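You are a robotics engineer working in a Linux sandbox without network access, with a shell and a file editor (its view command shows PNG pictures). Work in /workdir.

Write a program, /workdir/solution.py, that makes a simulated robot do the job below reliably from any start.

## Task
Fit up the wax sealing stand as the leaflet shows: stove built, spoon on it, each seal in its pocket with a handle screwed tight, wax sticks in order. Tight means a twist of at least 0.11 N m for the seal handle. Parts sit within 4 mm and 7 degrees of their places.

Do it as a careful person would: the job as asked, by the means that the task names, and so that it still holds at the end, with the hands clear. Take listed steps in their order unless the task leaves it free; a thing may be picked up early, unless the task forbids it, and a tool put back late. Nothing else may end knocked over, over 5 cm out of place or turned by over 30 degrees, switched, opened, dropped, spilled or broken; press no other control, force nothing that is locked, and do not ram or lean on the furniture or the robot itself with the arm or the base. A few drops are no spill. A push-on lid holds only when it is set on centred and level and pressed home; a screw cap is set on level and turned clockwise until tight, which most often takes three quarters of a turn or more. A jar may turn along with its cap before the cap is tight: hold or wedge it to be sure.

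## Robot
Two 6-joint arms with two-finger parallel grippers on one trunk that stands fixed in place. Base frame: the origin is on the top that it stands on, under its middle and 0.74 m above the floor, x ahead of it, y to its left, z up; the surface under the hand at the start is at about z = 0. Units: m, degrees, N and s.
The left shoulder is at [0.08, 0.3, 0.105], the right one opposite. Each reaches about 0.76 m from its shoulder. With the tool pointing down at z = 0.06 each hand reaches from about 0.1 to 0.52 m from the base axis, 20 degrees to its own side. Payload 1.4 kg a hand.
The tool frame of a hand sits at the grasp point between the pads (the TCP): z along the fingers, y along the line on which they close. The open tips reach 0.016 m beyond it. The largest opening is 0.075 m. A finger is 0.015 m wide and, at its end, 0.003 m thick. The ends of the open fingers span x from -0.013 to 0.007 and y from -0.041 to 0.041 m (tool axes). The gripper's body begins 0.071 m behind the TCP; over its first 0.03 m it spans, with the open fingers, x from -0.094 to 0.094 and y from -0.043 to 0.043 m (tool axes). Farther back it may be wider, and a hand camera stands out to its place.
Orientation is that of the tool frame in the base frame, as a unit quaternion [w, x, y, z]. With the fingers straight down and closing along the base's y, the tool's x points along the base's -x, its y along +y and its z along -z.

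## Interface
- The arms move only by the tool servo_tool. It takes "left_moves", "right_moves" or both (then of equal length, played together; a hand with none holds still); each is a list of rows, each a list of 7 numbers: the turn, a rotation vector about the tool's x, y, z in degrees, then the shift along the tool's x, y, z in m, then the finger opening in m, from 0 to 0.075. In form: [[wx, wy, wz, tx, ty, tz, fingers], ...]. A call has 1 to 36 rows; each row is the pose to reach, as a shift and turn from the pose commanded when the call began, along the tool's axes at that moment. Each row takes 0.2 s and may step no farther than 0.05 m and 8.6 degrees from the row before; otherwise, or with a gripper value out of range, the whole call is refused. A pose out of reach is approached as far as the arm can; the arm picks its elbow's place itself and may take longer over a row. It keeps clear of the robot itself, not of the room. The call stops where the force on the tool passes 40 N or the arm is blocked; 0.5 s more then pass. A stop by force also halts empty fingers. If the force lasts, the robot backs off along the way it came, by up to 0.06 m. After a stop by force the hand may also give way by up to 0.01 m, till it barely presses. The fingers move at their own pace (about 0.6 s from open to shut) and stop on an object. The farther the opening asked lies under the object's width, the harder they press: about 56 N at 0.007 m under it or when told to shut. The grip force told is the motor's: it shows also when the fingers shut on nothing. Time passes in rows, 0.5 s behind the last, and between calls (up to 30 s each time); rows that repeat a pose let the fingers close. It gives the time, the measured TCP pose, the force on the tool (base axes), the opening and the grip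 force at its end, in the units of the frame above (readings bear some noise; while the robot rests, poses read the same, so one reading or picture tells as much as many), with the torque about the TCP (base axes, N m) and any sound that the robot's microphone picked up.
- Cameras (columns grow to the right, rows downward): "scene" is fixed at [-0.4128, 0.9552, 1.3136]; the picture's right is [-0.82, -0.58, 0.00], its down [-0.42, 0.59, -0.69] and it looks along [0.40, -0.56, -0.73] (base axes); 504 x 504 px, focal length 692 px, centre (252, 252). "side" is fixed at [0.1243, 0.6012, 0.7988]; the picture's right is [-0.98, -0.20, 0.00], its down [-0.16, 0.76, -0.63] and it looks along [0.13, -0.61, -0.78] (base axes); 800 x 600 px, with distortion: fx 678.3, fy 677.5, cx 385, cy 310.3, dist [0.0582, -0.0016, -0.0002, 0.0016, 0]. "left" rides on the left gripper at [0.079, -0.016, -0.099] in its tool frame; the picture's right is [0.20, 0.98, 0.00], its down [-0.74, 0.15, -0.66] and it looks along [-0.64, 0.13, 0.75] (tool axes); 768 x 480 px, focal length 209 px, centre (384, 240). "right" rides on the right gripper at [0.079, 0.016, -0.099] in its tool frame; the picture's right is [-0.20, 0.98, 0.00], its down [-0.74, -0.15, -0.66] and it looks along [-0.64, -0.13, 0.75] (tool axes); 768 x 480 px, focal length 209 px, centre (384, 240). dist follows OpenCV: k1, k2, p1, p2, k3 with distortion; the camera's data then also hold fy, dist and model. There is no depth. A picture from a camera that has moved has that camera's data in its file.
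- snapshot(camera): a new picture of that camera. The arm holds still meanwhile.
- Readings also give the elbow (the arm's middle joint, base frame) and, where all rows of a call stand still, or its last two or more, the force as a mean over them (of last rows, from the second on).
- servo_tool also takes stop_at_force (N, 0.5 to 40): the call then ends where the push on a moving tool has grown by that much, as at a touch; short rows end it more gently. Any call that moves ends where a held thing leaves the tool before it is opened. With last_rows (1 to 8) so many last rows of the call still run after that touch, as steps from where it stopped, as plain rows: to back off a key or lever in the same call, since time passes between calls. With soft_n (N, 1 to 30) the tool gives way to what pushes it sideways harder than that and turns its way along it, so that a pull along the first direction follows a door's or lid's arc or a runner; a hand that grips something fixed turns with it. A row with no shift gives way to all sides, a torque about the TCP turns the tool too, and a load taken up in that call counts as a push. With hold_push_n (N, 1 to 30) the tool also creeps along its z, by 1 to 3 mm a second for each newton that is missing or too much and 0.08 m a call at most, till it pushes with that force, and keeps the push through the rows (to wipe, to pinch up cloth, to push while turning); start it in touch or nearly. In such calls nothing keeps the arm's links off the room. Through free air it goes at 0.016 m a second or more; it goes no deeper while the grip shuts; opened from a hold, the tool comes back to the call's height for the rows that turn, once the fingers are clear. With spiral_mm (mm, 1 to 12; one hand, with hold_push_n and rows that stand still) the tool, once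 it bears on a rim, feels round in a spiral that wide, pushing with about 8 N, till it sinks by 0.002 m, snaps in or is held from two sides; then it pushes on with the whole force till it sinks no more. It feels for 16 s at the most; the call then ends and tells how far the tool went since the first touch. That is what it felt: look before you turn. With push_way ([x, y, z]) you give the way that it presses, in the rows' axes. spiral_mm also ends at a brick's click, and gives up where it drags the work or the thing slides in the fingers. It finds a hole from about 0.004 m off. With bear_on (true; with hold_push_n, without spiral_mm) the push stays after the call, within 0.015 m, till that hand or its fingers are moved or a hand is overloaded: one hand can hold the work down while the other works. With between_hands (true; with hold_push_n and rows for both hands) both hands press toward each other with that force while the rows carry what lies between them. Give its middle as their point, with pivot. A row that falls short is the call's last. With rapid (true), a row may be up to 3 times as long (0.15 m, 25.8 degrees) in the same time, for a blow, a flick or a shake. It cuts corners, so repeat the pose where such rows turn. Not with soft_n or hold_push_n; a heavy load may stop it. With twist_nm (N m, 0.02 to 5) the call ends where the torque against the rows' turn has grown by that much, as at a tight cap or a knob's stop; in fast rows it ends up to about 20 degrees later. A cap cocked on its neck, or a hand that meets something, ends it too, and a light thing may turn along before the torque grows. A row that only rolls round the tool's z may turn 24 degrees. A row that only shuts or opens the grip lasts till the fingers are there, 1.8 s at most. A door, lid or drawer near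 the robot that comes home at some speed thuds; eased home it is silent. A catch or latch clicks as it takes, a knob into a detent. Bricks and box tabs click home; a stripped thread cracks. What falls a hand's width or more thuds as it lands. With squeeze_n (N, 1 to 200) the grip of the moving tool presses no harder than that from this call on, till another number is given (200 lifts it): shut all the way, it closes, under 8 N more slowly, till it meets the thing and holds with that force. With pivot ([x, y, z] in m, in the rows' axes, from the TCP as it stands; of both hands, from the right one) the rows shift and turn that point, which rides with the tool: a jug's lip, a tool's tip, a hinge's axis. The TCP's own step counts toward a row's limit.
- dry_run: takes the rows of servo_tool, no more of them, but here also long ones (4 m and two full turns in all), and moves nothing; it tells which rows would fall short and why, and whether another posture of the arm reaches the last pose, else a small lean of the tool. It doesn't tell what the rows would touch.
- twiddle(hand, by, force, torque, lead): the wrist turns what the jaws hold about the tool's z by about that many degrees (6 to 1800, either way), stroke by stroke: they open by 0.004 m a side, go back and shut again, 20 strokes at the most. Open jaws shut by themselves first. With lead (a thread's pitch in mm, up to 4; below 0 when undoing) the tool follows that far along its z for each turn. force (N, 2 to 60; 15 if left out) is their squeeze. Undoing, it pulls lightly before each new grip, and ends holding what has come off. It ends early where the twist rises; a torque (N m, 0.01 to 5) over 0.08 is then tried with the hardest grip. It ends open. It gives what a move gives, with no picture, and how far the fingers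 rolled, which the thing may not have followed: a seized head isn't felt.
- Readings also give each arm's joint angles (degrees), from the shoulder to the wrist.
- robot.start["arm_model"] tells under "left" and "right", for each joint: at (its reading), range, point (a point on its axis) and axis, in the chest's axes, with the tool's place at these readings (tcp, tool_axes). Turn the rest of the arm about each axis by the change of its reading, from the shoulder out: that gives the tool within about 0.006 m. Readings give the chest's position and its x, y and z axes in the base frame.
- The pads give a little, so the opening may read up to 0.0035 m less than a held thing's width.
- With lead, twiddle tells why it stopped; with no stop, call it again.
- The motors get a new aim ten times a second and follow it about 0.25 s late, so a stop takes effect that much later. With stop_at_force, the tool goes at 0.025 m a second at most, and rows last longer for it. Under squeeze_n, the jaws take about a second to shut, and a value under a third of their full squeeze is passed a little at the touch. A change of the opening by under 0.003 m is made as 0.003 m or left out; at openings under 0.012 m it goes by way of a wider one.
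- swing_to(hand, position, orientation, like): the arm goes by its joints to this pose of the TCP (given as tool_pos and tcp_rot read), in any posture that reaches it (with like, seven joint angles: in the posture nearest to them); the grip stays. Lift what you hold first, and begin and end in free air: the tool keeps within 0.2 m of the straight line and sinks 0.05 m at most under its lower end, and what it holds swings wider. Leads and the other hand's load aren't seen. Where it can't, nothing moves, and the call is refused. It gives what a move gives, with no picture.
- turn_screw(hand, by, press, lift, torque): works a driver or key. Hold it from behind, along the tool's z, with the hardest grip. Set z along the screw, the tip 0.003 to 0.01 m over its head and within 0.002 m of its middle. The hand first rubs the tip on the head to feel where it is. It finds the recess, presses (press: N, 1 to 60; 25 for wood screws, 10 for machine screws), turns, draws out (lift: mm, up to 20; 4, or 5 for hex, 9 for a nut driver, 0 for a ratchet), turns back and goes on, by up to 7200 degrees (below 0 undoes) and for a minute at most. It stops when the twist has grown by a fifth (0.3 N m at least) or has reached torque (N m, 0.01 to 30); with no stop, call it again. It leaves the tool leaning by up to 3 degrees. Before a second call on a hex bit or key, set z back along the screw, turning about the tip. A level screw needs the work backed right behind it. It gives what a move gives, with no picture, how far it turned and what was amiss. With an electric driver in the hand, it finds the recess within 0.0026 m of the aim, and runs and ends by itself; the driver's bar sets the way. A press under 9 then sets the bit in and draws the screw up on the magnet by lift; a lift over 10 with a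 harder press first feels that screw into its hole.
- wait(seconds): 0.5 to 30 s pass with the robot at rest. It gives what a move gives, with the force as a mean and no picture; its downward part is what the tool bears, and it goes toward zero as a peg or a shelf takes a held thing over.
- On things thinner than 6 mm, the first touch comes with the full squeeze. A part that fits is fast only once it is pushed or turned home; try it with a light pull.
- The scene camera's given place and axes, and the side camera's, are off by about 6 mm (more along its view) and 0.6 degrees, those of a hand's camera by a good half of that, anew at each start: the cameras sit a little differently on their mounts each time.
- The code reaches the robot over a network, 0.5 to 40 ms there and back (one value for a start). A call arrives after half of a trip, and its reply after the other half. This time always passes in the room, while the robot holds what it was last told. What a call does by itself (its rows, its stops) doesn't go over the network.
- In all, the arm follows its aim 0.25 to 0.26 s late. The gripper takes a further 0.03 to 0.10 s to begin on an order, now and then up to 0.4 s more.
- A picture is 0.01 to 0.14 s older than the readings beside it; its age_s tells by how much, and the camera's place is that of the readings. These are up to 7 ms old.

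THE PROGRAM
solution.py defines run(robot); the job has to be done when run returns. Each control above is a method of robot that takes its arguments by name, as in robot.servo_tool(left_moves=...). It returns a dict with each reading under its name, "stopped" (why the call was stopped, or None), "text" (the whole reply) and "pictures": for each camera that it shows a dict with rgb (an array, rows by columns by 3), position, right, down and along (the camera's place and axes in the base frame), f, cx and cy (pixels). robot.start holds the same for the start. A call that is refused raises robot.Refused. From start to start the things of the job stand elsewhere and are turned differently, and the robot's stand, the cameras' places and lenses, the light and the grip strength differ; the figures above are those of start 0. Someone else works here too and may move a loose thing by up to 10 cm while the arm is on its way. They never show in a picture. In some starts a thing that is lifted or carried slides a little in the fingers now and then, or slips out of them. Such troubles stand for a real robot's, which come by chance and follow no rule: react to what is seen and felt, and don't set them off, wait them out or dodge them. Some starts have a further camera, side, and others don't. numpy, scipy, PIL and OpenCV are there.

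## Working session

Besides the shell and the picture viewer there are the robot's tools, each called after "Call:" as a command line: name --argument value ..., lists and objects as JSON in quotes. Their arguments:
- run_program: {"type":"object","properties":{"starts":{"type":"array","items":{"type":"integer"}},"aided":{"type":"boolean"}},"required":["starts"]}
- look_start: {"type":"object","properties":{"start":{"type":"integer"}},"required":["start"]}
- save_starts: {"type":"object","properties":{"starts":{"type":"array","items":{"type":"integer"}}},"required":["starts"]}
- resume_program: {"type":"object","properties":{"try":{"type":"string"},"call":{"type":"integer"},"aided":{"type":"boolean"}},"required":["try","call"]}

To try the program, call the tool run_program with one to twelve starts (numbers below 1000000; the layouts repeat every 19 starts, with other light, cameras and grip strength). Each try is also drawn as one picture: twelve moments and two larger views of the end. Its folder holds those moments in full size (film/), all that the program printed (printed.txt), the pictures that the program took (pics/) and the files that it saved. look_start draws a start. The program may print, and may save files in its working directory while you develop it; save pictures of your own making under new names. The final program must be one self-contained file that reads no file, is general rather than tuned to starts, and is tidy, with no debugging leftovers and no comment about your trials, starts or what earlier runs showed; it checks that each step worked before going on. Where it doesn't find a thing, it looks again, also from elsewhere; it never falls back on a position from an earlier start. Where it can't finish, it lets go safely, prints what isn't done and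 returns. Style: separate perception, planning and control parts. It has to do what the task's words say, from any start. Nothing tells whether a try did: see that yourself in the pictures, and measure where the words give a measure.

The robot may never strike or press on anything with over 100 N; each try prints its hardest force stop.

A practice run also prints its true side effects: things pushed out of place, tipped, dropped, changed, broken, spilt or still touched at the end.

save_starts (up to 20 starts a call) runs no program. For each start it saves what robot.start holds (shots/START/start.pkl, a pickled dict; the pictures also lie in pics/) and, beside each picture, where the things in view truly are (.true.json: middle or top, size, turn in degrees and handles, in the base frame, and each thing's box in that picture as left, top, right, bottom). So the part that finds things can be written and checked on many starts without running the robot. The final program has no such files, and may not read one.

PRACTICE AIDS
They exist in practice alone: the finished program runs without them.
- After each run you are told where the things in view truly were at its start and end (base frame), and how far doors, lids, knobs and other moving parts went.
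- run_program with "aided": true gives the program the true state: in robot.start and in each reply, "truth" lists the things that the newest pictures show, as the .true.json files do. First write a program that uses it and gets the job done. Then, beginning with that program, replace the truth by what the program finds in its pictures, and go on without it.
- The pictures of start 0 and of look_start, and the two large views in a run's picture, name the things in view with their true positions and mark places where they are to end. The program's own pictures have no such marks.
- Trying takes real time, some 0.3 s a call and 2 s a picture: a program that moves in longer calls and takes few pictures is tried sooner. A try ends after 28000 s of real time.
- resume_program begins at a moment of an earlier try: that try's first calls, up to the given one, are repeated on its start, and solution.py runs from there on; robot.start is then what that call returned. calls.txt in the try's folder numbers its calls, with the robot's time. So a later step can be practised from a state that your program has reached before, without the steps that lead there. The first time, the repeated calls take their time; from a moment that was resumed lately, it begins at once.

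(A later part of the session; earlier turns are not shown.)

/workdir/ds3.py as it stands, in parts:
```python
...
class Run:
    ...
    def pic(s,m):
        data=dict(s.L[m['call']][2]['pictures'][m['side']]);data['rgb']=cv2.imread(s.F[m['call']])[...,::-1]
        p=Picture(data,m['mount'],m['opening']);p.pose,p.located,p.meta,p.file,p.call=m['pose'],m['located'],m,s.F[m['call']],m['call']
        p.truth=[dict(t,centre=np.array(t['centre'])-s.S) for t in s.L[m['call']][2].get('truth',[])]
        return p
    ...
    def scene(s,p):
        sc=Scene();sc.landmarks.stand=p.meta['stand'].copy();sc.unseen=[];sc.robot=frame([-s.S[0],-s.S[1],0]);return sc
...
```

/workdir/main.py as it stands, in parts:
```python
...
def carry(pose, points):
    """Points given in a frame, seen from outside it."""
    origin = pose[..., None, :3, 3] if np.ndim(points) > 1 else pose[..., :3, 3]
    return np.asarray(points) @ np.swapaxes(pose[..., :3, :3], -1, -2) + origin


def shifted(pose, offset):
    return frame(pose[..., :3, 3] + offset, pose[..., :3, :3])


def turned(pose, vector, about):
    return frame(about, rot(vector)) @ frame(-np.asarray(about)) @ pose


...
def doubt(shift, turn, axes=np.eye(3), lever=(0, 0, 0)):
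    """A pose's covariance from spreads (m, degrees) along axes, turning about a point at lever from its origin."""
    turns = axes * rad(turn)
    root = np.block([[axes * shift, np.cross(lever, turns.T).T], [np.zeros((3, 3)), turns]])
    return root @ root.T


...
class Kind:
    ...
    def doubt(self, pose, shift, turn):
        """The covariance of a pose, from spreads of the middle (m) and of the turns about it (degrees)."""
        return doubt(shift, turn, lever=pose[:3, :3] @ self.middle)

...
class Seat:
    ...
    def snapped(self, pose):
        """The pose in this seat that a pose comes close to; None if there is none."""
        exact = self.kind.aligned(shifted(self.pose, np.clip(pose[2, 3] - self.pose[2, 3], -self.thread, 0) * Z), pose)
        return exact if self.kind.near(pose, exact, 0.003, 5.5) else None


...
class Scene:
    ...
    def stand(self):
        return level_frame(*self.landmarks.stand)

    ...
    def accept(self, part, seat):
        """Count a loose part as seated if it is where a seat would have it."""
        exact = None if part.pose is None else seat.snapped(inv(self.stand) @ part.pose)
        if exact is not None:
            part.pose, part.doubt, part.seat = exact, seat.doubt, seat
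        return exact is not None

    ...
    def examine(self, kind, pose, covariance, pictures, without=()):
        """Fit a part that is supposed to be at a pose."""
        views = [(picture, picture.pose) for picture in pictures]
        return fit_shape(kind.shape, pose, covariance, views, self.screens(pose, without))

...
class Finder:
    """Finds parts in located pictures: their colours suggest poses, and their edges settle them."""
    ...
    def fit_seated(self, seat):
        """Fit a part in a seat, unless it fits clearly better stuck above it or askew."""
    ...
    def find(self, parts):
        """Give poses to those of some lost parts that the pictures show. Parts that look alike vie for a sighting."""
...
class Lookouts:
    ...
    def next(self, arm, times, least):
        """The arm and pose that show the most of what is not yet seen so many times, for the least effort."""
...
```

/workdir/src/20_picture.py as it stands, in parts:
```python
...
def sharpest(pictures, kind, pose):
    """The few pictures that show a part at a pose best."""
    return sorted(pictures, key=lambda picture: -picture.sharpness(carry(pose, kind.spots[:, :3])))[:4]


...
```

```bash
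cd /workdir && for r in runs/01[6-9]* runs/02*; do grep -H "TROUBLE" $r/my.txt | cut -c6-150; done | grep -v "out of reach"; ls -d runs/01[6-9]* runs/02* | wc -l; cat tmp/offplan.py; cat tmp/mkscene.py; cat tmp/rndplan.py
```

```text
018_start1/my.txt:TROUBLE the stove leg does not sit in its place t 295/166 attempt:2181 perform:2171 fit:2167
018_start1/my.txt:TROUBLE the seal handle is not where it was t 824/480 attempt:2181 perform:2171 fit:2162 pick:1894
018_start1/my.txt:TROUBLE the melting spoon does not sit in its place t 1348/699 attempt:2181 perform:2171 fit:2167
018_start1/my.txt:TROUBLE the red wax stick is not where it was t 1370/714 attempt:2181 perform:2171 fit:2162 pick:1894
018_start1/my.txt:TROUBLE the red wax stick does not go in t 1475/776 attempt:2181 perform:2171 fit:2163 insert:2043
018_start1/my.txt:TROUBLE the melting spoon does not sit in its place t 1564/841 attempt:2181 perform:2171 fit:2167
018_start1/my.txt:TROUBLE there is no way to take the stove leg to its place t 1585/852 attempt:2181 perform:2171 fit:2159 plan:2153
018_start1/my.txt:TROUBLE there is no way to take the stove leg to its place t 1777/959 attempt:2181 perform:2171 fit:2159 plan:2153
018_start1/my.txt:TROUBLE there is no way to take the stove leg to its place t 1794/969 attempt:2181 perform:2171 fit:2159 plan:2153
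018_start1/my.txt:TROUBLE there is no way to take the stove leg to its place t 1816/981 attempt:2181 perform:2171 fit:2159 plan:2153
018_start1/my.txt:TROUBLE there is no way to take the stove leg to its place t 1837/992 attempt:2181 perform:2171 fit:2159 plan:2153
018_start1/my.txt:TROUBLE there is no way to take the stove leg to its place t 1860/1004 attempt:2181 perform:2171 fit:2159 plan:2153
018_start1/my.txt:TROUBLE there is no way to take the stove leg to its place t 1873/1012 attempt:2181 perform:2171 fit:2159 plan:2153
018_start1/my.txt:TROUBLE there is no way to take the stove leg to its place t 1887/1020 attempt:2181 perform:2171 fit:2159 plan:2153
018_start1/my.txt:TROUBLE there is no way to take the stove leg to its place t 1900/1028 attempt:2181 perform:2171 fit:2159 plan:2153
018_start1/my.txt:TROUBLE there is no way to take the stove leg to its place t 1918/1038 attempt:2181 perform:2171 fit:2159 plan:2153
018_start1/my.txt:TROUBLE there is no way to take the stove leg to its place t 1931/1046 attempt:2181 perform:2171 fit:2159 plan:2153
018_start1/my.txt:TROUBLE there is no way to take the stove leg to its place t 1945/1054 attempt:2181 perform:2171 fit:2159 plan:2153
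018_start1/my.txt:TROUBLE there is no way to take the stove leg to its place t 1958/1062 attempt:2181 perform:2171 fit:2159 plan:2153
018_start1/my.txt:TROUBLE there is no way to take the stove leg to its place t 1971/1070 attempt:2181 perform:2171 fit:2159 plan:2153
018_start1/my.txt:TROUBLE there is no way to take the stove leg to its place t 1985/1078 attempt:2181 perform:2171 fit:2159 plan:2153
018_start1/my.txt:TROUBLE there is no way to take the stove leg to its place t 1999/1086 attempt:2181 perform:2171 fit:2159 plan:2153
018_start1/my.txt:TROUBLE there is no way to take the stove leg to its place t 2023/1098 attempt:2181 perform:2171 fit:2159 plan:2153
018_start1/my.txt:TROUBLE there is no way to take the stove leg to its place t 2047/1110 attempt:2181 perform:2171 fit:2159 plan:2153
018_start1/my.txt:TROUBLE there is no way to take the stove leg to its place t 2060/1118 attempt:2181 perform:2171 fit:2159 plan:2153
018_start1/my.txt:TROUBLE there is no way to take the stove leg to its place t 2074/1126 attempt:2181 perform:2171 fit:2159 plan:2153
018_start1/my.txt:TROUBLE there is no way to take the stove leg to its place t 2170/1158 attempt:2181 perform:2171 fit:2159 plan:2153
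018_start1/my.txt:TROUBLE there is no way to take the stove leg to its place t 2190/1168 attempt:2181 perform:2171 fit:2159 plan:2153
018_start1/my.txt:TROUBLE there is no way to take the stove leg to its place t 2204/1176 attempt:2181 perform:2171 fit:2159 plan:2153
018_start1/my.txt:TROUBLE there is no way to take the oval seal to its place t 2217/1184 attempt:2181 perform:2171 fit:2159 plan:2153
018_start1/my.txt:TROUBLE there is no way to take the oval seal to its place t 2240/1196 attempt:2181 perform:2171 fit:2159 plan:2153
018_start1/my.txt:TROUBLE there is no way to take the oval seal to its place t 2272/1210 attempt:2181 perform:2171 fit:2159 plan:2153
018_start1/my.txt:TROUBLE there is no way to take the oval seal to its place t 2292/1221 attempt:2181 perform:2171 fit:2159 plan:2153
018_start1/my.txt:TROUBLE there is no way to take the oval seal to its place t 2336/1240 attempt:2181 perform:2171 fit:2159 plan:2153
018_start2/my.txt:TROUBLE the robot would be in its own way t 778/434 attempt:2181 perform:2173 tighten:2052 travel:1747 _follow:80 follow:1733 s
018_start2/my.txt:TROUBLE stopped in row 5 (right hand): the arm was blocked; the commanded pose is now the measured one t 1436/820 attempt:2181 
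018_start2/my.txt:TROUBLE the seal handle is not gripped as planned t 1502/855 attempt:2181 perform:2171 fit:2162 pick:1906
018_start2/my.txt:TROUBLE there is no way to take the hexagon seal to its place t 1524/866 attempt:2181 perform:2171 fit:2159 plan:2153
018_start2/my.txt:TROUBLE there is no way to take the hexagon seal to its place t 1540/875 attempt:2181 perform:2171 fit:2159 plan:2153
018_start2/my.txt:TROUBLE there is no way to take the hexagon seal to its place t 1557/884 attempt:2181 perform:2171 fit:2159 plan:2153
018_start2/my.txt:TROUBLE there is no way to take the hexagon seal to its place t 1574/893 attempt:2181 perform:2171 fit:2159 plan:2153
018_start2/my.txt:TROUBLE there is no way to take the hexagon seal to its place t 1589/902 attempt:2181 perform:2171 fit:2159 plan:2153
018_start2/my.txt:TROUBLE there is no way to take the hexagon seal to its place t 1606/911 attempt:2181 perform:2171 fit:2159 plan:2153
018_start2/my.txt:TROUBLE there is no way to take the hexagon seal to its place t 1623/920 attempt:2181 perform:2171 fit:2159 plan:2153
018_start2/my.txt:TROUBLE there is no way to take the hexagon seal to its place t 1639/929 attempt:2181 perform:2171 fit:2159 plan:2153
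018_start2/my.txt:TROUBLE it is not clear how the seal handle sits in the hand t 1750/998 attempt:2181 perform:2171 fit:2163 insert:2021 witness:
018_start2/my.txt:TROUBLE the seal handle is not where it was t 1807/1026 attempt:2181 perform:2171 fit:2162 pick:1894
018_start2/my.txt:TROUBLE the seal handle does not sit in its place t 1918/1098 attempt:2181 perform:2171 fit:2167
018_start2/my.txt:TROUBLE the melting spoon is not where it was t 2180/1199 attempt:2181 perform:2171 fit:2162 pick:1894
018_start2/my.txt:TROUBLE the melting spoon does not sit in its place t 2420/1324 attempt:2181 perform:2171 fit:2167
018_start2/my.txt:TROUBLE the green wax stick does not sit in its place t 2536/1393 attempt:2181 perform:2171 fit:2167
018_start2/my.txt:TROUBLE the green wax stick is not where it was t 2557/1404 attempt:2181 perform:2171 fit:2162 pick:1894
018_start2/my.txt:TROUBLE there is no way to take the stove leg to its place t 2581/1417 attempt:2181 perform:2171 fit:2159 plan:2153
018_start2/my.txt:TROUBLE no stove leg is to be found t 3225/1733 attempt:2181 perform:2171 fit:2157 at_hand:2131
018_start2/my.txt:TROUBLE there is no way to take the stove leg to its place t 3345/1776 attempt:2181 perform:2171 fit:2159 plan:2153
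018_start2/my.txt:TROUBLE there is no way to take the stove leg to its place t 3374/1790 attempt:2181 perform:2171 fit:2159 plan:2153
018_start2/my.txt:TROUBLE there is no way to take the stove leg to its place t 3444/1820 attempt:2181 perform:2171 fit:2159 plan:2153
018_start2/my.txt:TROUBLE there is no way to take the stove leg to its place t 3470/1834 attempt:2181 perform:2171 fit:2159 plan:2153
018_start2/my.txt:TROUBLE there is no way to take the stove leg to its place t 3635/1901 attempt:2181 perform:2171 fit:2159 plan:2153
018_start2/my.txt:TROUBLE there is no way to take the stove leg to its place t 3788/1964 attempt:2181 perform:2171 fit:2159 plan:2153
018_start2/my.txt:TROUBLE there is no way to take the stove leg to its place t 3811/1977 attempt:2181 perform:2171 fit:2159 plan:2153
018_start2/my.txt:TROUBLE the green wax stick is not where it was t 3830/1985 attempt:2181 perform:2171 fit:2162 pick:1894
018_start2/my.txt:TROUBLE the green wax stick does not sit in its place t 4088/2105 attempt:2181 perform:2171 fit:2167
018_start2/my.txt:TROUBLE there is no way to take the green wax stick to its place t 4116/2118 attempt:2181 perform:2171 fit:2159 plan:2153
018_start2/my.txt:TROUBLE there is no way to take the green wax stick to its place t 4128/2126 attempt:2181 perform:2171 fit:2159 plan:2153
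018_start2/my.txt:TROUBLE there is no way to take the green wax stick to its place t 4142/2135 attempt:2181 perform:2171 fit:2159 plan:2153
018_start2/my.txt:TROUBLE there is no way to take the green wax stick to its place t 4156/2144 attempt:2181 perform:2171 fit:2159 plan:2153
018_start2/my.txt:TROUBLE the blue wax stick does not sit in its place t 4221/2185 attempt:2181 perform:2171 fit:2167
018_start3/my.txt:TROUBLE the stove leg does not sit in its place t 232/146 attempt:2181 perform:2171 fit:2167
018_start3/my.txt:TROUBLE the stove leg is not gripped as planned t 270/171 attempt:2181 perform:2171 fit:2162 pick:1906
018_start3/my.txt:TROUBLE the stove leg is not gripped as planned t 296/187 attempt:2181 perform:2171 fit:2162 pick:1906
018_start3/my.txt:TROUBLE the stove leg is not gripped as planned t 328/209 attempt:2181 perform:2171 fit:2162 pick:1906
018_start3/my.txt:TROUBLE the stove leg is not gripped as planned t 354/225 attempt:2181 perform:2171 fit:2162 pick:1906
018_start3/my.txt:TROUBLE stopped in row 5 (right hand): the held thing left the tool; the commanded pose is now the measured one t 382/243 attem
018_start3/my.txt:TROUBLE stopped in row 9 (right hand): the held thing left the tool; the commanded pose is now the measured one t 421/269 attem
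018_start3/my.txt:TROUBLE the stove leg does not sit in its place t 472/302 attempt:2181 perform:2171 fit:2167
018_start3/my.txt:TROUBLE the stove leg is not gripped as planned t 585/352 attempt:2181 perform:2171 fit:2162 pick:1906
018_start3/my.txt:TROUBLE the stove leg is not gripped as planned t 616/372 attempt:2181 perform:2171 fit:2162 pick:1906
018_start3/my.txt:TROUBLE the stove leg is not gripped as planned t 645/392 attempt:2181 perform:2171 fit:2162 pick:1906
018_start3/my.txt:TROUBLE the stove leg is not gripped as planned t 670/410 attempt:2181 perform:2171 fit:2162 pick:1906
018_start3/my.txt:TROUBLE the stove leg does not go in t 835/508 attempt:2181 perform:2171 fit:2163 insert:2043
018_start3/my.txt:TROUBLE stopped in row 19 (left hand): the held thing left the tool; the commanded pose is now the measured one t 902/544 attem
018_start3/my.txt:TROUBLE the seal handle does not sit in its place t 1095/699 attempt:2181 perform:2171 fit:2167
018_start3/my.txt:TROUBLE the robot would be in its own way t 1122/711 attempt:2181 perform:2173 tighten:2052 travel:1747 _follow:80 follow:1733 
018_start3/my.txt:TROUBLE the seal handle is not where it was t 1335/783 attempt:2181 perform:2171 fit:2162 pick:1894
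018_start3/my.txt:TROUBLE the seal handle does not sit in its place t 1386/819 attempt:2181 perform:2171 fit:2167
018_start3/my.txt:TROUBLE stopped in row 6 (right hand): the held thing left the tool; the commanded pose is now the measured one t 1617/907 atte
018_start3/my.txt:TROUBLE the seal handle does not sit in its place t 1667/945 attempt:2181 perform:2171 fit:2167
018_start3/my.txt:TROUBLE the blue wax stick does not sit in its place t 1992/1104 attempt:2181 perform:2171 fit:2167
018_start4/my.txt:TROUBLE the stove leg does not sit in its place t 234/140 attempt:2181 perform:2171 fit:2167
018_start4/my.txt:TROUBLE stopped in row 5 (right hand): the held thing left the tool; the commanded pose is now the measured one t 322/207 attem
018_start4/my.txt:TROUBLE there is no way to take the stove leg to its place t 510/326 attempt:2181 perform:2171 fit:2159 plan:2153
018_start4/my.txt:TROUBLE there is no way to take the stove leg to its place t 536/339 attempt:2181 perform:2171 fit:2159 plan:2153
018_start4/my.txt:TROUBLE there is no way to take the stove leg to its place t 553/350 attempt:2181 perform:2171 fit:2159 plan:2153
018_start4/my.txt:TROUBLE there is no way to take the stove leg to its place t 569/361 attempt:2181 perform:2171 fit:2159 plan:2153
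018_start4/my.txt:TROUBLE there is no way to take the stove leg to its place t 586/372 attempt:2181 perform:2171 fit:2159 plan:2153
018_start4/my.txt:TROUBLE there is no way to take the stove leg to its place t 602/383 attempt:2181 perform:2171 fit:2159 plan:2153
018_start4/my.txt:TROUBLE there is no way to take the stove leg to its place t 618/394 attempt:2181 perform:2171 fit:2159 plan:2153
018_start4/my.txt:TROUBLE there is no way to take the stove leg to its place t 635/405 attempt:2181 perform:2171 fit:2159 plan:2153
018_start4/my.txt:TROUBLE there is no way to take the stove leg to its place t 652/416 attempt:2181 perform:2171 fit:2159 plan:2153
018_start4/my.txt:TROUBLE the melting spoon does not sit in its place t 1281/688 attempt:2181 perform:2171 fit:2167
018_start4/my.txt:TROUBLE the red wax stick does not sit in its place t 1327/718 attempt:2181 perform:2171 fit:2167
018_start4/my.txt:TROUBLE the red wax stick is not where it was t 1348/733 attempt:2181 perform:2171 fit:2162 pick:1894
018_start4/my.txt:TROUBLE the red wax stick is not where it was t 1363/742 attempt:2181 perform:2171 fit:2162 pick:1894
018_start4/my.txt:TROUBLE the red wax stick does not go in t 1488/819 attempt:2181 perform:2171 fit:2163 insert:2043
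018_start4/my.txt:TROUBLE the red wax stick does not sit in its place t 1579/876 attempt:2181 perform:2171 fit:2167
018_start4/my.txt:TROUBLE the green wax stick does not sit in its place t 1712/955 attempt:2181 perform:2171 fit:2167
018_start4/my.txt:TROUBLE the green wax stick is not where it was t 1738/966 attempt:2181 perform:2171 fit:2162 pick:1894
018_start4/my.txt:TROUBLE the green wax stick is not where it was t 1766/980 attempt:2181 perform:2171 fit:2162 pick:1894
018_start4/my.txt:TROUBLE the green wax stick does not go in t 1884/1056 attempt:2181 perform:2171 fit:2163 insert:2043
018_start4/my.txt:TROUBLE there is no way to take the green wax stick to its place t 1927/1078 attempt:2181 perform:2171 fit:2159 plan:2153
018_start4/my.txt:TROUBLE there is no way to take the green wax stick to its place t 1941/1088 attempt:2181 perform:2171 fit:2159 plan:2153
018_start4/my.txt:TROUBLE the green wax stick does not sit in its place t 1990/1127 attempt:2181 perform:2171 fit:2167
018_start4/my.txt:TROUBLE the green wax stick is not where it was t 2034/1146 attempt:2181 perform:2171 fit:2159 plan:2150 pick:1894
018_start4/my.txt:TROUBLE stopped in row 8 (left hand): the held thing left the tool; the commanded pose is now the measured one t 2076/1169 atte
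018_start4/my.txt:TROUBLE stopped in row 28 (left hand): the held thing left the tool; the commanded pose is now the measured one t 2122/1194 att
018_start4/my.txt:TROUBLE there is no way to take the blue wax stick to its place t 2140/1207 attempt:2181 perform:2171 fit:2159 plan:2153
018_start4/my.txt:TROUBLE there is no way to take the blue wax stick to its place t 2153/1218 attempt:2181 perform:2171 fit:2159 plan:2153
018_start4/my.txt:TROUBLE there is no way to take the blue wax stick to its place t 2166/1227 attempt:2181 perform:2171 fit:2159 plan:2153
018_start4/my.txt:TROUBLE there is no way to take the blue wax stick to its place t 2179/1236 attempt:2181 perform:2171 fit:2159 plan:2153
018_start4/my.txt:TROUBLE there is no way to take the blue wax stick to its place t 2192/1245 attempt:2181 perform:2171 fit:2159 plan:2153
018_start4/my.txt:TROUBLE there is no way to take the blue wax stick to its place t 2205/1254 attempt:2181 perform:2171 fit:2159 plan:2153
019_start52/my.txt:TROUBLE the seal handle does not go in t 1030/560 attempt:2281 fill:2271 place:2157 insert:2152
019_start52/my.txt:TROUBLE there is no way to take the melting spoon to its place t 1316/679 attempt:2281 fill:2267 plan:2262
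019_start52/my.txt:TROUBLE there is no way to take the melting spoon to its place t 1330/689 attempt:2281 fill:2267 plan:2262
019_start52/my.txt:TROUBLE there is no way to take the melting spoon to its place t 1343/701 attempt:2281 fill:2267 plan:2262
019_start52/my.txt:TROUBLE stopped in row 15 (left hand): the held thing left the tool; the commanded pose is now the measured one t 1474/791 att
019_start56/my.txt:TROUBLE there is no way to take the melting spoon to its place t 1092/551 attempt:2281 fill:2267 plan:2262
019_start56/my.txt:TROUBLE there is no way to take the melting spoon to its place t 1106/561 attempt:2281 fill:2267 plan:2262
019_start56/my.txt:TROUBLE there is no way to take the melting spoon to its place t 1120/570 attempt:2281 fill:2267 plan:2262
020_start50/my.txt:TROUBLE the tea light is not where it was t 110/39 attempt:2291 fill:2280 pick:1998
020_start50/my.txt:TROUBLE the seal handle is not where it was t 441/280 attempt:2291 fill:2280 pick:1998
020_start50/my.txt:TROUBLE there is no way to take the seal handle to its place t 910/466 attempt:2291 fill:2277 plan:2271
020_start50/my.txt:TROUBLE there is no way to take the seal handle to its place t 927/475 attempt:2291 fill:2277 plan:2271
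020_start50/my.txt:TROUBLE there is no way to take the seal handle to its place t 936/480 attempt:2291 fill:2277 plan:2271
020_start71/my.txt:TROUBLE the hexagon seal is not where it was t 322/214 attempt:2291 fill:2280 pick:1998
020_start75/my.txt:TROUBLE the hexagon seal is not where it was t 315/211 attempt:2291 fill:2280 pick:1998
021_start26/my.txt:TROUBLE the tea light is not where it was t 114/45 attempt:2294 fill:2283 pick:2001
021_start26/my.txt:TROUBLE the seal handle is not where it was t 399/268 attempt:2294 fill:2283 pick:2001
021_start26/my.txt:TROUBLE the seal handle is not where it was t 420/281 attempt:2294 fill:2283 pick:2001
021_start34/my.txt:TROUBLE the hexagon seal is not where it was t 333/206 attempt:2294 fill:2283 pick:2001
021_start88/my.txt:TROUBLE the seal handle is not where it was t 439/265 attempt:2294 fill:2283 pick:2001
022_start35/my.txt:TROUBLE the tea light is not where it was t 110/42 attempt:2330 fill:2319 pick:2035
022_start38/my.txt:TROUBLE the oval seal is not where it was t 368/226 attempt:2330 fill:2319 pick:2035
022_start38/my.txt:TROUBLE the melting spoon is not where it was t 1097/550 attempt:2330 fill:2319 pick:2035
022_start39/my.txt:TROUBLE stopped in row 8 (right hand): the held thing left the tool; the commanded pose is now the measured one t 312/196 atte
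022_start39/my.txt:TROUBLE there is no way to take the square seal to its place t 356/212 attempt:2330 fill:2316 plan:2310
022_start39/my.txt:TROUBLE there is no way to take the square seal to its place t 369/220 attempt:2330 fill:2316 plan:2310
022_start39/my.txt:TROUBLE there is no way to take the square seal to its place t 402/233 attempt:2330 fill:2316 plan:2310
022_start39/my.txt:TROUBLE the seal handle is not where it was t 474/287 attempt:2330 fill:2319 pick:2035
022_start41/my.txt:TROUBLE the seal handle is not where it was t 399/263 attempt:2330 fill:2319 pick:2035
022_start41/my.txt:TROUBLE the seal handle is not where it was t 644/362 attempt:2330 fill:2319 pick:2035
022_start41/my.txt:TROUBLE stopped in row 5 (left hand): the held thing left the tool; the commanded pose is now the measured one t 1302/671 atte
022_start46/my.txt:TROUBLE the seal handle is not where it was t 611/359 attempt:2330 fill:2319 pick:2035
022_start46/my.txt:TROUBLE the seal handle is not where it was t 630/370 attempt:2330 fill:2319 pick:2035
38
import sys,pickle,time,json,glob
sys.path.insert(0,'/workdir')
from xp import *
import main
main.log=lambda *a:print(*a)
class R: pass
def make(i):
    r=R();r.start=pickle.load(open(f'/workdir/shots/{i}/start.pkl','rb'))
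    import tools_cam
    T=tools_cam.truth(i);T=list(T.values()) if isinstance(T,dict) else T
    r.log=[('s',{},{'truth':T})];job=Job(r);true_parts(r,job.scene)
    S=np.array([t['centre'] for t in T if t['name']=='sealing stand'][0])
    for a in job.worker.arms: a.calibration.state[:2]=a.kinematics.base-S[:2];a.joints=a.kinematics.parked
    job.scene.robot=frame([-S[0],-S[1],0])
    job.scene.leaflet=leaflet_shape(.435),frame([0,np.random.uniform(-.01,.03),0])
    job.scene.unseen=[]
    return job
if __name__=='__main__':
  for i in map(int,sys.argv[1:]):
    job=make(i);sc=job.scene;t0=time.time();out=[]
    steps=[(s.kind,s) for s in SEATS]
    for kind,seat in steps:
        parts=[p for p in sc.parts if p.kind is kind and not p.seat and p.pose is not None]
        if not parts: out.append(kind.name[:5]+':none');continue
        txt=kind.name[:6]+':'
        for _ in range(3):
            opts=[]
            for p in parts:
                tg,rl=sc.stand@seat.pose@kind.symmetry,Relief(sc.bodies([p]));opts.append((p,tg,rl,plan_move(job.worker.arms,kind,p.pose,tg,rl)))
            d=[(p,pl) for p,_,_,pl in opts if pl]
            if d:
                p,pl=min(d,key=lambda o:o[1].cost);txt+='%s%.1f'%(pl.arm.side[0],pl.cost);p.pose,p.seat=pl.target,seat;break
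            for p,tg,rl,_ in opts:
                pl=plan_staging(job.worker.arms,kind,p.pose,tg,rl)
                if pl: txt+='S%s%.1f>'%(pl.arm.side[0],pl.cost);p.pose=pl.target;break
            else: txt+='FAIL';break
        if kind is HANDLE and p.seat:
            a,arc=plan_strokes(job.worker.arms,p.pose,Relief(sc.bodies([p])));txt+='/%s%d'%(a.side[0],len(arc)) if a else '/NONE'
        out.append(txt)
    print(i,' '.join(out),'%.0fs'%(time.time()-t0),flush=True)
from ds3 import *
import offplan
def scene_of(run,n=None):
    R=Run(run);f=f'/workdir/tmp/scene_{run}.pkl'
    try: poses=pickle.load(open(f,'rb'))
    except Exception:
        first=next(i for i,l in enumerate(R.L) if 'squeeze_n' in l[1])
        M=[m for m in R.M if m['call']<first and m['opening']>.07 and m['located']][1:]
        P=[R.pic(m) for m in M];sc=R.scene(P[-1]);lg=main.log;main.log=lambda *a:0
        Finder(sc,P).find(sc.parts);main.log=lg;poses=[(p.pose,p.doubt) for p in sc.parts];pickle.dump(poses,open(f,'wb'))
    class r: start=R.L[0][2]
    job=Job(r);sc=job.scene
    for p,(a,b) in zip(sc.parts,poses): p.pose,p.doubt=a,b
    for a in job.worker.arms: a.calibration.state[:2]=a.kinematics.base-R.S[:2];a.joints=a.kinematics.parked
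    sc.robot=frame([-R.S[0],-R.S[1],0]);sc.leaflet=leaflet_shape(.435),frame([0,.002,0]);sc.unseen=[]
    return R,job
from xp import *
import offplan,collections
main.log=lambda *a:0
rng=np.random.default_rng(int(sys.argv[2]));name=sys.argv[1];N=int(sys.argv[3])
K={'light':TEA_LIGHT,'plate':PLATE,'spoon':SPOON,'handle':HANDLE,'seal':SEALS['hexagon']}[name]
COM={'spoon':np.array([.038,0,.011])}.get(name,K.middle)
def settle(sc,P):
    for s in (8,4,2,1,.5):
        for _ in range(3):
            v=rng.normal(size=(60,3))*rad([s,s,0]);v[0]=0;c=carry(P,COM)
            Q=frame(c,rot(v))@frame(-c)@P;C=carry(Q,K.shape.corners)
            Q=shifted(Q,(sc.floor(C)-C[...,2]).max(-1)[:,None]*Z);P=Q[carry(Q,COM)[:,2].argmin()]
    return P
res=collections.Counter();bad=[]
for n in range(N):
    i=rng.choice([0,1,3,6,10,12]);job=offplan.make(i);sc=job.scene;S=-sc.robot[:2,3]
    part=next(p for p in sc.parts if p.kind is K and p.pose is not None)
    done=[s for s in SEATS[:[s.kind for s in SEATS].index(K)+2*(K is HANDLE)]]
    for s in done:
        q=next((p for p in sc.parts if p.kind is s.kind and not p.seat and p is not part),None)
        if q: q.pose,q.seat=s.pose,s
    seat=[s for s in SEATS if s.kind is K][-1]
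    while True:
        xy=np.array([rng.uniform(.12,.3),rng.uniform(-.32,.38)])-S if name in('light','plate','spoon') else np.array([rng.uniform(-.2,.16),rng.uniform(-.42,-.16)])
        if len(sys.argv)>4 and name in('light','plate','spoon'): xy[0]=-.225+rng.uniform(-.04,.02)
        P=level_frame(*xy,rng.uniform(0,7))@K.rests[0];P=settle(sc,sc.dropped(K,P))
        C=carry(P,K.shape.points)
        rl=Relief([b for b in sc.bodies([part]) if b[0] is not BOARD_SHAPE]+[(FITTINGS_SHAPE,np.eye(4))])
        if rl.clearance(C*[1,1,0]+.001*Z)>=.004 and K.lean(P)<rad(40) and (xy+S)[0]>.11: break
    part.pose=P;tg,rl=sc.stand@seat.pose@K.symmetry,Relief(sc.bodies([part]))
    pl=plan_move(job.worker.arms,K,P,tg,rl);r='direct'
    if not pl: pl=plan_staging(job.worker.arms,K,P,tg,rl);r='staged' if pl else 'FAIL'
    if pl and pl.cost>5: r+='-hard'
    res[r]+=1
    if r=='FAIL': bad.append((i,P));print('  FAIL',i,'base',((carry(P,K.middle)[:2]+S)*1e3).round(),'cell',(carry(P,K.middle)*1e3).round(),'x',P[:3,0].round(2).tolist(),'z',P[:3,2].round(2).tolist())
print(name,dict(res));pickle.dump(bad,open(f'/workdir/tmp/bad_{name}.pkl','wb'))
```

```bash
cd /workdir && awk '/^square seal/{f=1} /^hexagon seal/{f=0} f' runs/022_start39/my.txt | cut -c1-220 | head -60; tail -30 runs/022_start39/printed.txt | cut -c1-300
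```

```text
square seal right 1.82 [[16.0, 25.0, 96.0, 31.0, 87.0, -12.0], [38.0, 32.0, 79.0, 40.0, 86.0, -12.0]] t 294/185
    track square seal 0.1 -0.0 -0.0 | 0.0 -0.0 0.0 88 0.77
  pick 0.03 -0.1 0.6 1.5 | 0.3 -0.2 0.3 [39  0  0  1 72]
    track square seal 0.1 -0.0 -0.1 | 0.0 -0.1 0.1 174 0.79
  pick 0.012 0.6 -0.5 -0.4 | -0.1 0.2 0.0 [43 12  0  4 77]
    track square seal 0.2 -0.0 -0.1 | 0.0 -0.1 0.1 250 0.76
  pick 0 1.1 -0.4 0.6 | -0.1 -0.2 -0.0 [37 14  0  3 78]
  gripped 0.0062 0.006
   in hand -0.0 -0.3 -0.1 | 0.2 0.0 -0.1 59 0.76 0.76 0.4 0.0062  T(0 0 0 t1/2)
  STOP stopped in row 8 (right hand): the held thing left the tool; the commanded pose is now the measured one 0.0 [-1.6 -1.1 -1.3]
TROUBLE stopped in row 8 (right hand): the held thing left the tool; the commanded pose is now the measured one t 312/196 attempt:2330 fill:2320 place:2206 insert:2171 travel:1881 _follow:82 follow:1867 send:1850
 survey 2 0.24 4 0
    track stove plate -0.3 0.5 0.2 | 0.1 -0.2 -0.5 674 0.67
 survey 23 0.28 4 1
      square seal [ 36. -40.  45.] [ 0. -0.  1.] 255 0.15 -0.62 True
      square seal [  83. -140.   23.] [-0.1  0.1  1. ] 133 0.43 0.60 False
      square seal [ 42. 151.  53.] [ 0. -0.  1.] 146 0.31 0.07 True
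      square seal [ 59. 151.  53.] [0. 0. 1.] 159 0.23 0.05 True
      square seal [ 41. 135.  59.] [ 0.8 -0.6  0.3] 149 0.35 0.03 False
      square seal [  80. -139.   20.] [-1.  0.  0.] 106 0.46 0.64 False
      square seal [  73. -151.   40.] [-1.  0. -0.] 158 0.18 0.02 False
      square seal [ 45. 150.  50.] [-1.  0.  0.] 122 0.29 0.17 False
      square seal [ 33. 146.  50.] [-0. -1. -0.] 119 0.26 -0.12 False
 seek 0.13 [('square seal', array([  80., -139.,   20.]), '(85 -140 20 y-59 t90)')]
 survey 1 0.24 2 0
    track square seal 0.3 -0.1 0.0 | 0.0 0.0 -0.6 131 0.38
TROUBLE there is no way to take the square seal to its place t 356/212 attempt:2330 fill:2316 plan:2310
 survey 1 0.24 2 0
    track square seal 0.2 -0.2 0.0 | 0.1 0.0 -1.1 111 0.37
 survey 1 0.24 2 0
    track square seal 0.0 -0.2 0.0 | 0.0 -0.0 -1.0 97 0.43
TROUBLE there is no way to take the square seal to its place t 369/220 attempt:2330 fill:2316 plan:2310
 survey 3 0.24 2 0
    track seal handle -0.2 0.3 0.0 | 0.0 -0.0 -0.0 216 0.17
    track square seal -0.0 -0.2 -0.0 | 0.1 -0.0 -0.9 106 0.45
    track hexagon seal -0.0 -0.0 0.0 | 0.0 0.1 0.1 118 0.67
 survey 34 0.28 4 1
      seal handle [ -39. -221.   20.] [-1.  -0.2  0.1] 472 0.55 0.78 True
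      seal handle [ -39. -221.   20.] [-1.   0.2  0.1] 475 0.56 0.77 True
      seal handle [ -39. -221.   20.] [-1.   0.2  0.1] 475 0.56 0.77 True
      seal handle [ -26. -227.   20.] [-0.9 -0.4  0.1] 471 0.19 0.17 True
      seal handle [ -26. -227.   19.] [-0.8 -0.6  0.1] 474 0.18 0.17 True
      seal handle [ -62. -222.   20.] [-0.9 -0.4  0.1] 283 0.19 0.17 True
      seal handle [ -53. -213.   44.] [-0. -0.  1.] 364 0.23 0.24 False
      seal handle [ -37. -221.   44.] [0. 0. 1.] 395 0.20 0.15 False
 seek 0.13 [('seal handle', array([ -39., -221.,   20.]), '(-39 -222 20 y73 t84)')]
 survey 1 0.24 2 0
    track square seal -0.1 -0.1 -0.0 | 0.0 -0.0 -0.5 117 0.43
TROUBLE there is no way to take the square seal to its place t 402/233 attempt:2330 fill:2316 plan:2310
 survey 1 0.24 2 0
    track square seal 0.0 0.0 0.0 | 0.0 -0.0 -0.2 113 0.43
Trouble: stopped in row 8 (right hand): the held thing left the tool; the commanded pose is now the measured one.
Trouble: there is no way to take the square seal to its place.
Trouble: there is no way to take the square seal to its place.
Trouble: there is no way to take the square seal to its place.
Trouble: the seal handle is not where it was.
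Not done: square seal, seal handle.
```

```bash
cd /workdir && cat > tmp/seatchk.py <<'EOF'
from ds3 import *
import time
main.log=lambda *a:0
for run in sys.argv[1:]:
  for d in sorted(glob.glob('/workdir/runs/'+run)):
    R=Run(d.split('/')[-1]);M=R.M;out=[];filled=[];t0=time.time()
    for i,(a,b) in enumerate(zip(M,M[1:])):
        if a['load'] and not b['load'] and a['side']==b['side'] and i+2<len(M):
            P=[R.pic(b),R.pic(M[i+2])];sc=R.scene(P[1]);H=a['tool']@a['load'][1]
            seats=[s for s in SEATS if s.kind.name==a['load'][0] and np.linalg.norm((sc.stand@s.pose-H)[:3,3])<.01]
            if not seats: continue
            seat=seats[0]
            for s in filled:
                if s is seat: continue
                q=next(p for p in sc.parts if p.kind is s.kind and not p.seat);q.pose,q.seat=shifted(s.pose,-s.thread*Z),s
            if seat not in filled: filled.append(seat)
            k=seat.kind;F=Finder.__new__(Finder);F.scene,F.pictures,F.draws=sc,P,np.random.default_rng(0)
            f0=sc.examine(k,sc.stand@seat.pose,seat.doubt,P);f=F.fit_seated(seat)
            ok=seat.snapped(inv(sc.stand)@f.pose) is not None
            out.append('%s %.2f%s'%(k.name.split()[-1][:4],f0.support,'' if ok else '<%.2f! %s>'%(f.support,main.fmt(gap(f.pose,f0.pose)))))
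    print(d.split('/')[-1],' '.join(out),'%.0fs'%(time.time()-t0),flush=True)
EOF
(./py tmp/seatchk.py '022*' > tmp/o1.txt 2>&1 &) ; ./py tmp/seatchk.py '021*' '020*' > tmp/o2.txt 2>&1; sleep 20; cat tmp/o1.txt tmp/o2.txt
```

```text
022_start32 ligh 0.66 leg 0.59 leg 0.60 leg 0.69 plat 0.61 seal 0.69 seal 0.68 seal 0.70 hand 0.70 hand 0.48 hand 0.64 spoo 0.69 stic 0.69 stic 0.56<0.67! 1.1 -4.0 8.0 | -5.1 -0.5 4.9> stic 0.59 6s
022_start35 ligh 0.73 leg 0.67 leg 0.50 leg 0.57 plat 0.62 seal 0.64 seal 0.61 seal 0.64 hand 0.61 hand 0.68 hand 0.57 spoo 0.67 stic 0.70 stic 0.67 stic 0.58 6s
022_start36 ligh 0.76 leg 0.73 leg 0.52 leg 0.58 plat 0.74 seal 0.67 seal 0.65 seal 0.76 hand 0.72 hand 0.50 hand 0.45 spoo 0.67 stic 0.64 stic 0.64 stic 0.52 6s
022_start38 ligh 0.72 leg 0.67 leg 0.47 leg 0.63 plat 0.62 seal 0.60 seal 0.63 seal 0.72 hand 0.45<0.56! 2.8 -6.9 7.3 | -8.1 -3.0 16.2> hand 0.67 hand 0.57 spoo 0.40<0.51! -7.4 0.0 6.8 | -2.7 27.3 -1.8> stic 0.71 stic 0.63 stic 0.58 6s
022_start39 ligh 0.72 leg 0.69 leg 0.59 leg 0.67 plat 0.68 seal 0.67 seal 0.73 hand 0.57 hand 0.69 spoo 0.74 stic 0.66 stic 0.62 stic 0.64 5s
022_start41 ligh 0.75 leg 0.68 leg 0.55 leg 0.59 plat 0.67 seal 0.71 seal 0.66 seal 0.74 hand 0.60<0.70! -1.8 0.3 3.5 | 1.2 2.3 13.3> hand 0.51 hand 0.68 spoo 0.61 stic 0.63 stic 0.64 stic 0.77 6s
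022_start43 ligh 0.76 leg 0.71 leg 0.59 leg 0.68 plat 0.70 seal 0.70 seal 0.67 seal 0.79 hand 0.67 hand 0.62 hand 0.68 spoo 0.61 stic 0.69 stic 0.65 stic 0.66 6s
022_start46 ligh 0.81 leg 0.73 leg 0.63 leg 0.65 plat 0.74 seal 0.59 seal 0.56 seal 0.63 hand 0.51 hand 0.40 hand 0.54 spoo 0.58 stic 0.67 stic 0.62 stic 0.66 6s
021_start26 ligh 0.74 leg 0.70 leg 0.56 leg 0.70 plat 0.74 seal 0.73 seal 0.66 seal 0.71 hand 0.73 hand 0.67 hand 0.44 spoo 0.52 stic 0.80 stic 0.75 stic 0.78 6s
021_start32  0s
021_start34 ligh 0.70 leg 0.73 leg 0.60 leg 0.68 plat 0.66 seal 0.70 seal 0.65 seal 0.73 hand 0.60 hand 0.70 hand 0.65 spoo 0.66 stic 0.62 stic 0.63 stic 0.56 6s
021_start88 ligh 0.66 leg 0.49 leg 0.44 leg 0.57 plat 0.68 seal 0.70 seal 0.69 seal 0.75 hand 0.56<0.76! -0.6 1.5 3.7 | 2.5 1.0 13.5> hand 0.67 hand 0.68 spoo 0.62 stic 0.53 stic 0.61 stic 0.70 6s
020_start49 ligh 0.71 leg 0.72 leg 0.54 leg 0.70 plat 0.73 seal 0.74 seal 0.64 seal 0.68 hand 0.74 hand 0.57 hand 0.60 spoo 0.64 stic 0.62 stic 0.64 stic 0.63 6s
020_start50 ligh 0.70 leg 0.51 leg 0.60 leg 0.58 plat 0.72 seal 0.73 seal 0.66 seal 0.71 hand 0.58 hand 0.71 spoo 0.74 stic 0.61 stic 0.40<0.55! -1.2 10.8 9.1 | 9.9 0.9 3.6> stic 0.57 6s
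020_start71 ligh 0.68 leg 0.56 leg 0.50 leg 0.65 plat 0.50 seal 0.68 seal 0.64 seal 0.67 hand 0.66 hand 0.67 hand 0.61 spoo 0.66 stic 0.67 stic 0.62 stic 0.70 6s
020_start75 ligh 0.73 leg 0.66 leg 0.50 leg 0.66 plat 0.71 seal 0.67 seal 0.64 seal 0.70 hand 0.69 hand 0.61 hand 0.64 spoo 0.52 stic 0.74 stic 0.71 stic 0.67 6s
```

```bash
cd /workdir && cat > tmp/seatchk2.py <<'EOF'
from ds3 import *
import time
main.log=lambda *a:0
for run in sys.argv[1:]:
  for d in sorted(glob.glob('/workdir/runs/'+run)):
    R=Run(d.split('/')[-1]);M=R.M;t0=time.time()
    I=[i for i,m in enumerate(M) if m['load'] and m['load'][0]=='melting spoon']
    if not I: continue
    i=I[-1];seat=SEATS[11];k=SPOON
    j=[i for i,m in enumerate(M) if m['load']][-1]
    for name,ms in [('release',M[i+1:i+3]),('inspect',M[j+3:])]:
        P=[R.pic(m) for m in ms if m['located']];sc=R.scene(P[-1])
        for s in SEATS[:11 if name=='release' else 15]:
            if s is seat: continue
            q=next(p for p in sc.parts if p.kind is s.kind and not p.seat);q.pose,q.seat=shifted(s.pose,-s.thread*Z),s
        part=next(p for p in sc.parts if p.kind is k);T=part.last=sc.stand@seat.pose
        PP=sharpest(P,k,T);f0=sc.examine(k,T,seat.doubt,PP);o=[]
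        for a in rad([-30,-15,15,30]):
            g=shifted(turned(T,T[:3,0]*a,carry(T,k.roller)),.01*abs(a)*Z)
            f=sc.examine(k,g,k.doubt(g,[.002]*3,[5]*3),PP);o.append('%.2f/%.0f'%(f.support,deg(gap(f.pose,T)[4])))
        Finder(sc,P).find([part])
        print(d.split('/')[-1],name,len(P),'%.2f'%f0.support,o,part.pose is not None and main.fmt(gap(part.pose,T)),sc.accept(part,seat),'%.0fs'%(time.time()-t0),flush=True)
EOF
(./py tmp/seatchk2.py '022*' > tmp/o1.txt 2>&1 &) ; ./py tmp/seatchk2.py '021*' '020*' > tmp/o2.txt 2>&1; sleep 20; cat tmp/o1.txt tmp/o2.txt
```

```text
022_start32 release 2 0.69 ['0.35/-28', '0.51/-11', '0.54/7', '0.27/29'] False False 4s
022_start32 inspect 5 0.77 ['0.50/-30', '0.75/-5', '0.72/5', '0.50/28'] -0.4 0.4 0.1 | 0.1 -0.1 -0.5 True 6s
022_start35 release 2 0.67 ['0.57/-29', '0.62/-14', '0.66/14', '0.56/28'] False False 3s
022_start35 inspect 6 0.79 ['0.47/-31', '0.67/-7', '0.74/3', '0.35/30'] False False 11s
022_start36 release 2 0.67 ['0.35/-27', '0.62/-9', '0.60/14', '0.58/28'] False False 5s
022_start36 inspect 6 0.70 ['0.51/-31', '0.60/-13', '0.51/10', '0.26/26'] 0.0 -0.3 0.1 | -0.1 -1.0 0.1 True 12s
022_start38 release 2 0.40 ['0.40/-31', '0.46/-14', '0.45/16', '0.48/31'] -1.4 1.7 6.6 | -3.7 -6.1 -0.7 False 5s
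022_start38 inspect 5 0.37 ['0.31/-30', '0.41/-16', '0.51/21', '0.30/32'] -8.9 -0.5 6.9 | -3.9 26.9 -1.6 False 9s
022_start39 release 2 0.74 ['0.39/-26', '0.70/-9', '0.69/13', '0.60/28'] -4.1 15.4 -38.6 | -4.9 -0.2 4.2 False 4s
022_start39 inspect 7 0.66 ['0.45/-30', '0.54/-14', '0.37/13', '0.23/24'] -1.2 0.6 -0.1 | -0.4 -0.4 -0.7 True 6s
022_start41 release 2 0.61 ['0.59/-29', '0.58/-12', '0.63/12', '0.50/28'] False False 4s
022_start41 inspect 6 0.64 ['0.53/-31', '0.58/-15', '0.50/12', '0.36/24'] -0.8 -1.1 -0.8 | 0.5 -1.0 -0.4 True 13s
022_start43 release 2 0.61 ['0.45/-30', '0.58/-14', '0.62/13', '0.41/30'] False False 4s
022_start43 inspect 5 0.71 ['0.56/-31', '0.64/-10', '0.60/6', '0.34/26'] -0.2 0.2 -0.4 | 0.3 -0.4 0.3 True 6s
022_start46 release 2 0.58 ['0.30/-31', '0.61/-16', '0.57/11', '0.23/30'] -0.7 1.5 0.5 | -0.4 -2.3 -0.1 True 4s
022_start46 inspect 6 0.74 ['0.59/-30', '0.64/-15', '0.55/12', '0.32/29'] -1.1 0.9 -0.4 | 0.3 -0.2 -0.1 True 6s
021_start26 release 2 0.52 ['0.33/-31', '0.57/-13', '0.59/14', '0.36/31'] False False 5s
021_start26 inspect 6 0.72 ['0.53/-30', '0.60/-12', '0.63/6', '0.35/29'] -0.4 1.2 -0.2 | 0.0 0.0 0.5 True 7s
021_start34 release 2 0.66 ['0.34/-28', '0.45/-14', '0.52/7', '0.29/28'] False False 3s
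021_start34 inspect 7 0.70 ['0.56/-29', '0.60/-14', '0.53/10', '0.41/29'] -0.2 0.0 -0.4 | 0.3 0.0 -0.0 True 5s
021_start88 release 2 0.62 ['0.60/-31', '0.57/-16', '0.54/12', '0.34/31'] -1.0 1.6 0.4 | -0.4 0.4 0.1 True 4s
021_start88 inspect 4 0.61 ['0.39/-31', '0.51/-15', '0.48/12', '0.30/27'] -1.1 1.6 0.2 | -0.3 0.1 0.1 True 9s
020_start49 release 2 0.64 ['0.45/-30', '0.58/-15', '0.63/14', '0.42/30'] -1.1 2.0 0.9 | 0.1 1.2 0.3 True 4s
020_start49 inspect 4 0.73 ['0.55/-30', '0.60/-14', '0.53/11', '0.37/23'] -0.6 0.4 -0.3 | 0.0 -0.1 0.0 True 12s
020_start50 release 2 0.74 ['0.61/-30', '0.63/-17', '0.61/12', '0.39/31'] -1.1 1.6 0.3 | -0.0 0.8 0.2 True 1s
020_start50 inspect 7 0.73 ['0.36/-27', '0.73/-2', '0.67/3', '0.33/30'] -0.8 1.2 0.0 | -0.2 -0.1 -0.1 True 3s
020_start71 release 2 0.66 ['0.32/-31', '0.51/-14', '0.39/16', '0.21/29'] False False 3s
020_start71 inspect 7 0.68 ['0.55/-31', '0.58/-13', '0.51/14', '0.41/29'] -0.5 0.3 -0.4 | 0.1 -0.3 0.1 True 11s
020_start75 release 2 0.52 ['0.35/-31', '0.46/-15', '0.52/14', '0.31/31'] False False 4s
020_start75 inspect 5 0.67 ['0.47/-29', '0.55/-11', '0.45/12', '0.33/28'] -0.6 1.4 -0.0 | -0.2 -0.1 0.0 True 6s
```

```bash
cd /workdir && for r in runs/02[0-2]*; do echo -n "$r "; awk '/^inspect/{f=1} f' $r/my.txt | grep "track" | awk '{printf "%s:%s ", substr($3,1,3), $NF}'; echo; done; sed -i 's/^main.log=lambda \*a:0/main.log=(lambda *a:print(*a)) if os.environ.get("V") else lambda *a:0/; s/^import time/import time,os/' tmp/seatchk2.py; V=1 ./py tmp/seatchk2.py 022_start35 022_start32 | cut -c1-150 | grep -v " 0\.[0-2][0-9] "
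```

```text
runs/020_start49 wax:0.82 wax:0.81 wax:0.88 han:0.63 han:0.50 han:0.61 spo:0.73 
runs/020_start50 wax:0.51 wax:0.70 wax:0.72 han:0.54 han:0.51 han:0.62 spo:0.73 sea:0.73 
runs/020_start71 wax:0.77 wax:0.77 wax:0.72 han:0.58 han:0.54 han:0.49 spo:0.68 
runs/020_start75 wax:0.67 wax:0.73 wax:0.73 han:0.52 han:0.54 han:0.57 spo:0.67 
runs/021_start26 wax:0.67 wax:0.56 wax:0.52 han:0.55 han:0.63 han:0.57 spo:0.72 
runs/021_start32 
runs/021_start34 wax:0.77 wax:0.72 wax:0.71 han:0.57 han:0.63 han:0.61 spo:0.70 
runs/021_start88 wax:0.77 wax:0.67 wax:0.75 han:0.55 han:0.56 han:0.49 spo:0.61 
runs/022_start32 wax:0.71 wax:0.66 wax:0.66 han:0.58 han:0.58 han:0.52 spo:0.77 
runs/022_start35 wax:0.74 wax:0.75 wax:0.79 han:0.58 han:0.56 han:0.50 spo:0.79 
runs/022_start36 wax:0.71 wax:0.78 wax:0.76 han:0.57 han:0.59 han:0.51 spo:0.70 
runs/022_start38 wax:0.71 wax:0.76 wax:0.69 han:0.61 han:0.61 han:0.53 spo:0.37 
runs/022_start39 wax:0.77 wax:0.73 wax:0.78 han:0.54 han:0.65 han:0.65 spo:0.66 sea:0.47 
runs/022_start41 wax:0.79 wax:0.72 wax:0.68 han:0.52 han:0.64 han:0.63 spo:0.64 
runs/022_start43 wax:0.73 wax:0.77 wax:0.78 han:0.68 han:0.62 han:0.48 spo:0.71 
runs/022_start46 wax:0.76 wax:0.72 wax:0.72 han:0.66 han:0.67 han:0.57 spo:0.74 
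      melting spoon [24. 83. 87.] [ 0. -0.  1.] 272 0.67 -0.01 True
      melting spoon [24. 84. 89.] [ 0. -0.  1.] 272 0.74 -0.03 True
022_start35 release 2 0.67 ['0.57/-29', '0.62/-14', '0.66/14', '0.56/28'] False False 4s
022_start35 inspect 6 0.79 ['0.47/-31', '0.67/-7', '0.74/3', '0.35/30'] False False 11s
022_start32 release 2 0.69 ['0.35/-28', '0.51/-11', '0.54/7', '0.27/29'] False False 5s
      melting spoon [24. 83. 88.] [ 0. -0.  1.] 342 0.77 0.55 True
022_start32 inspect 5 0.77 ['0.50/-30', '0.75/-5', '0.72/5', '0.50/28'] -0.4 0.4 0.1 | 0.1 -0.1 -0.5 True 6s
```

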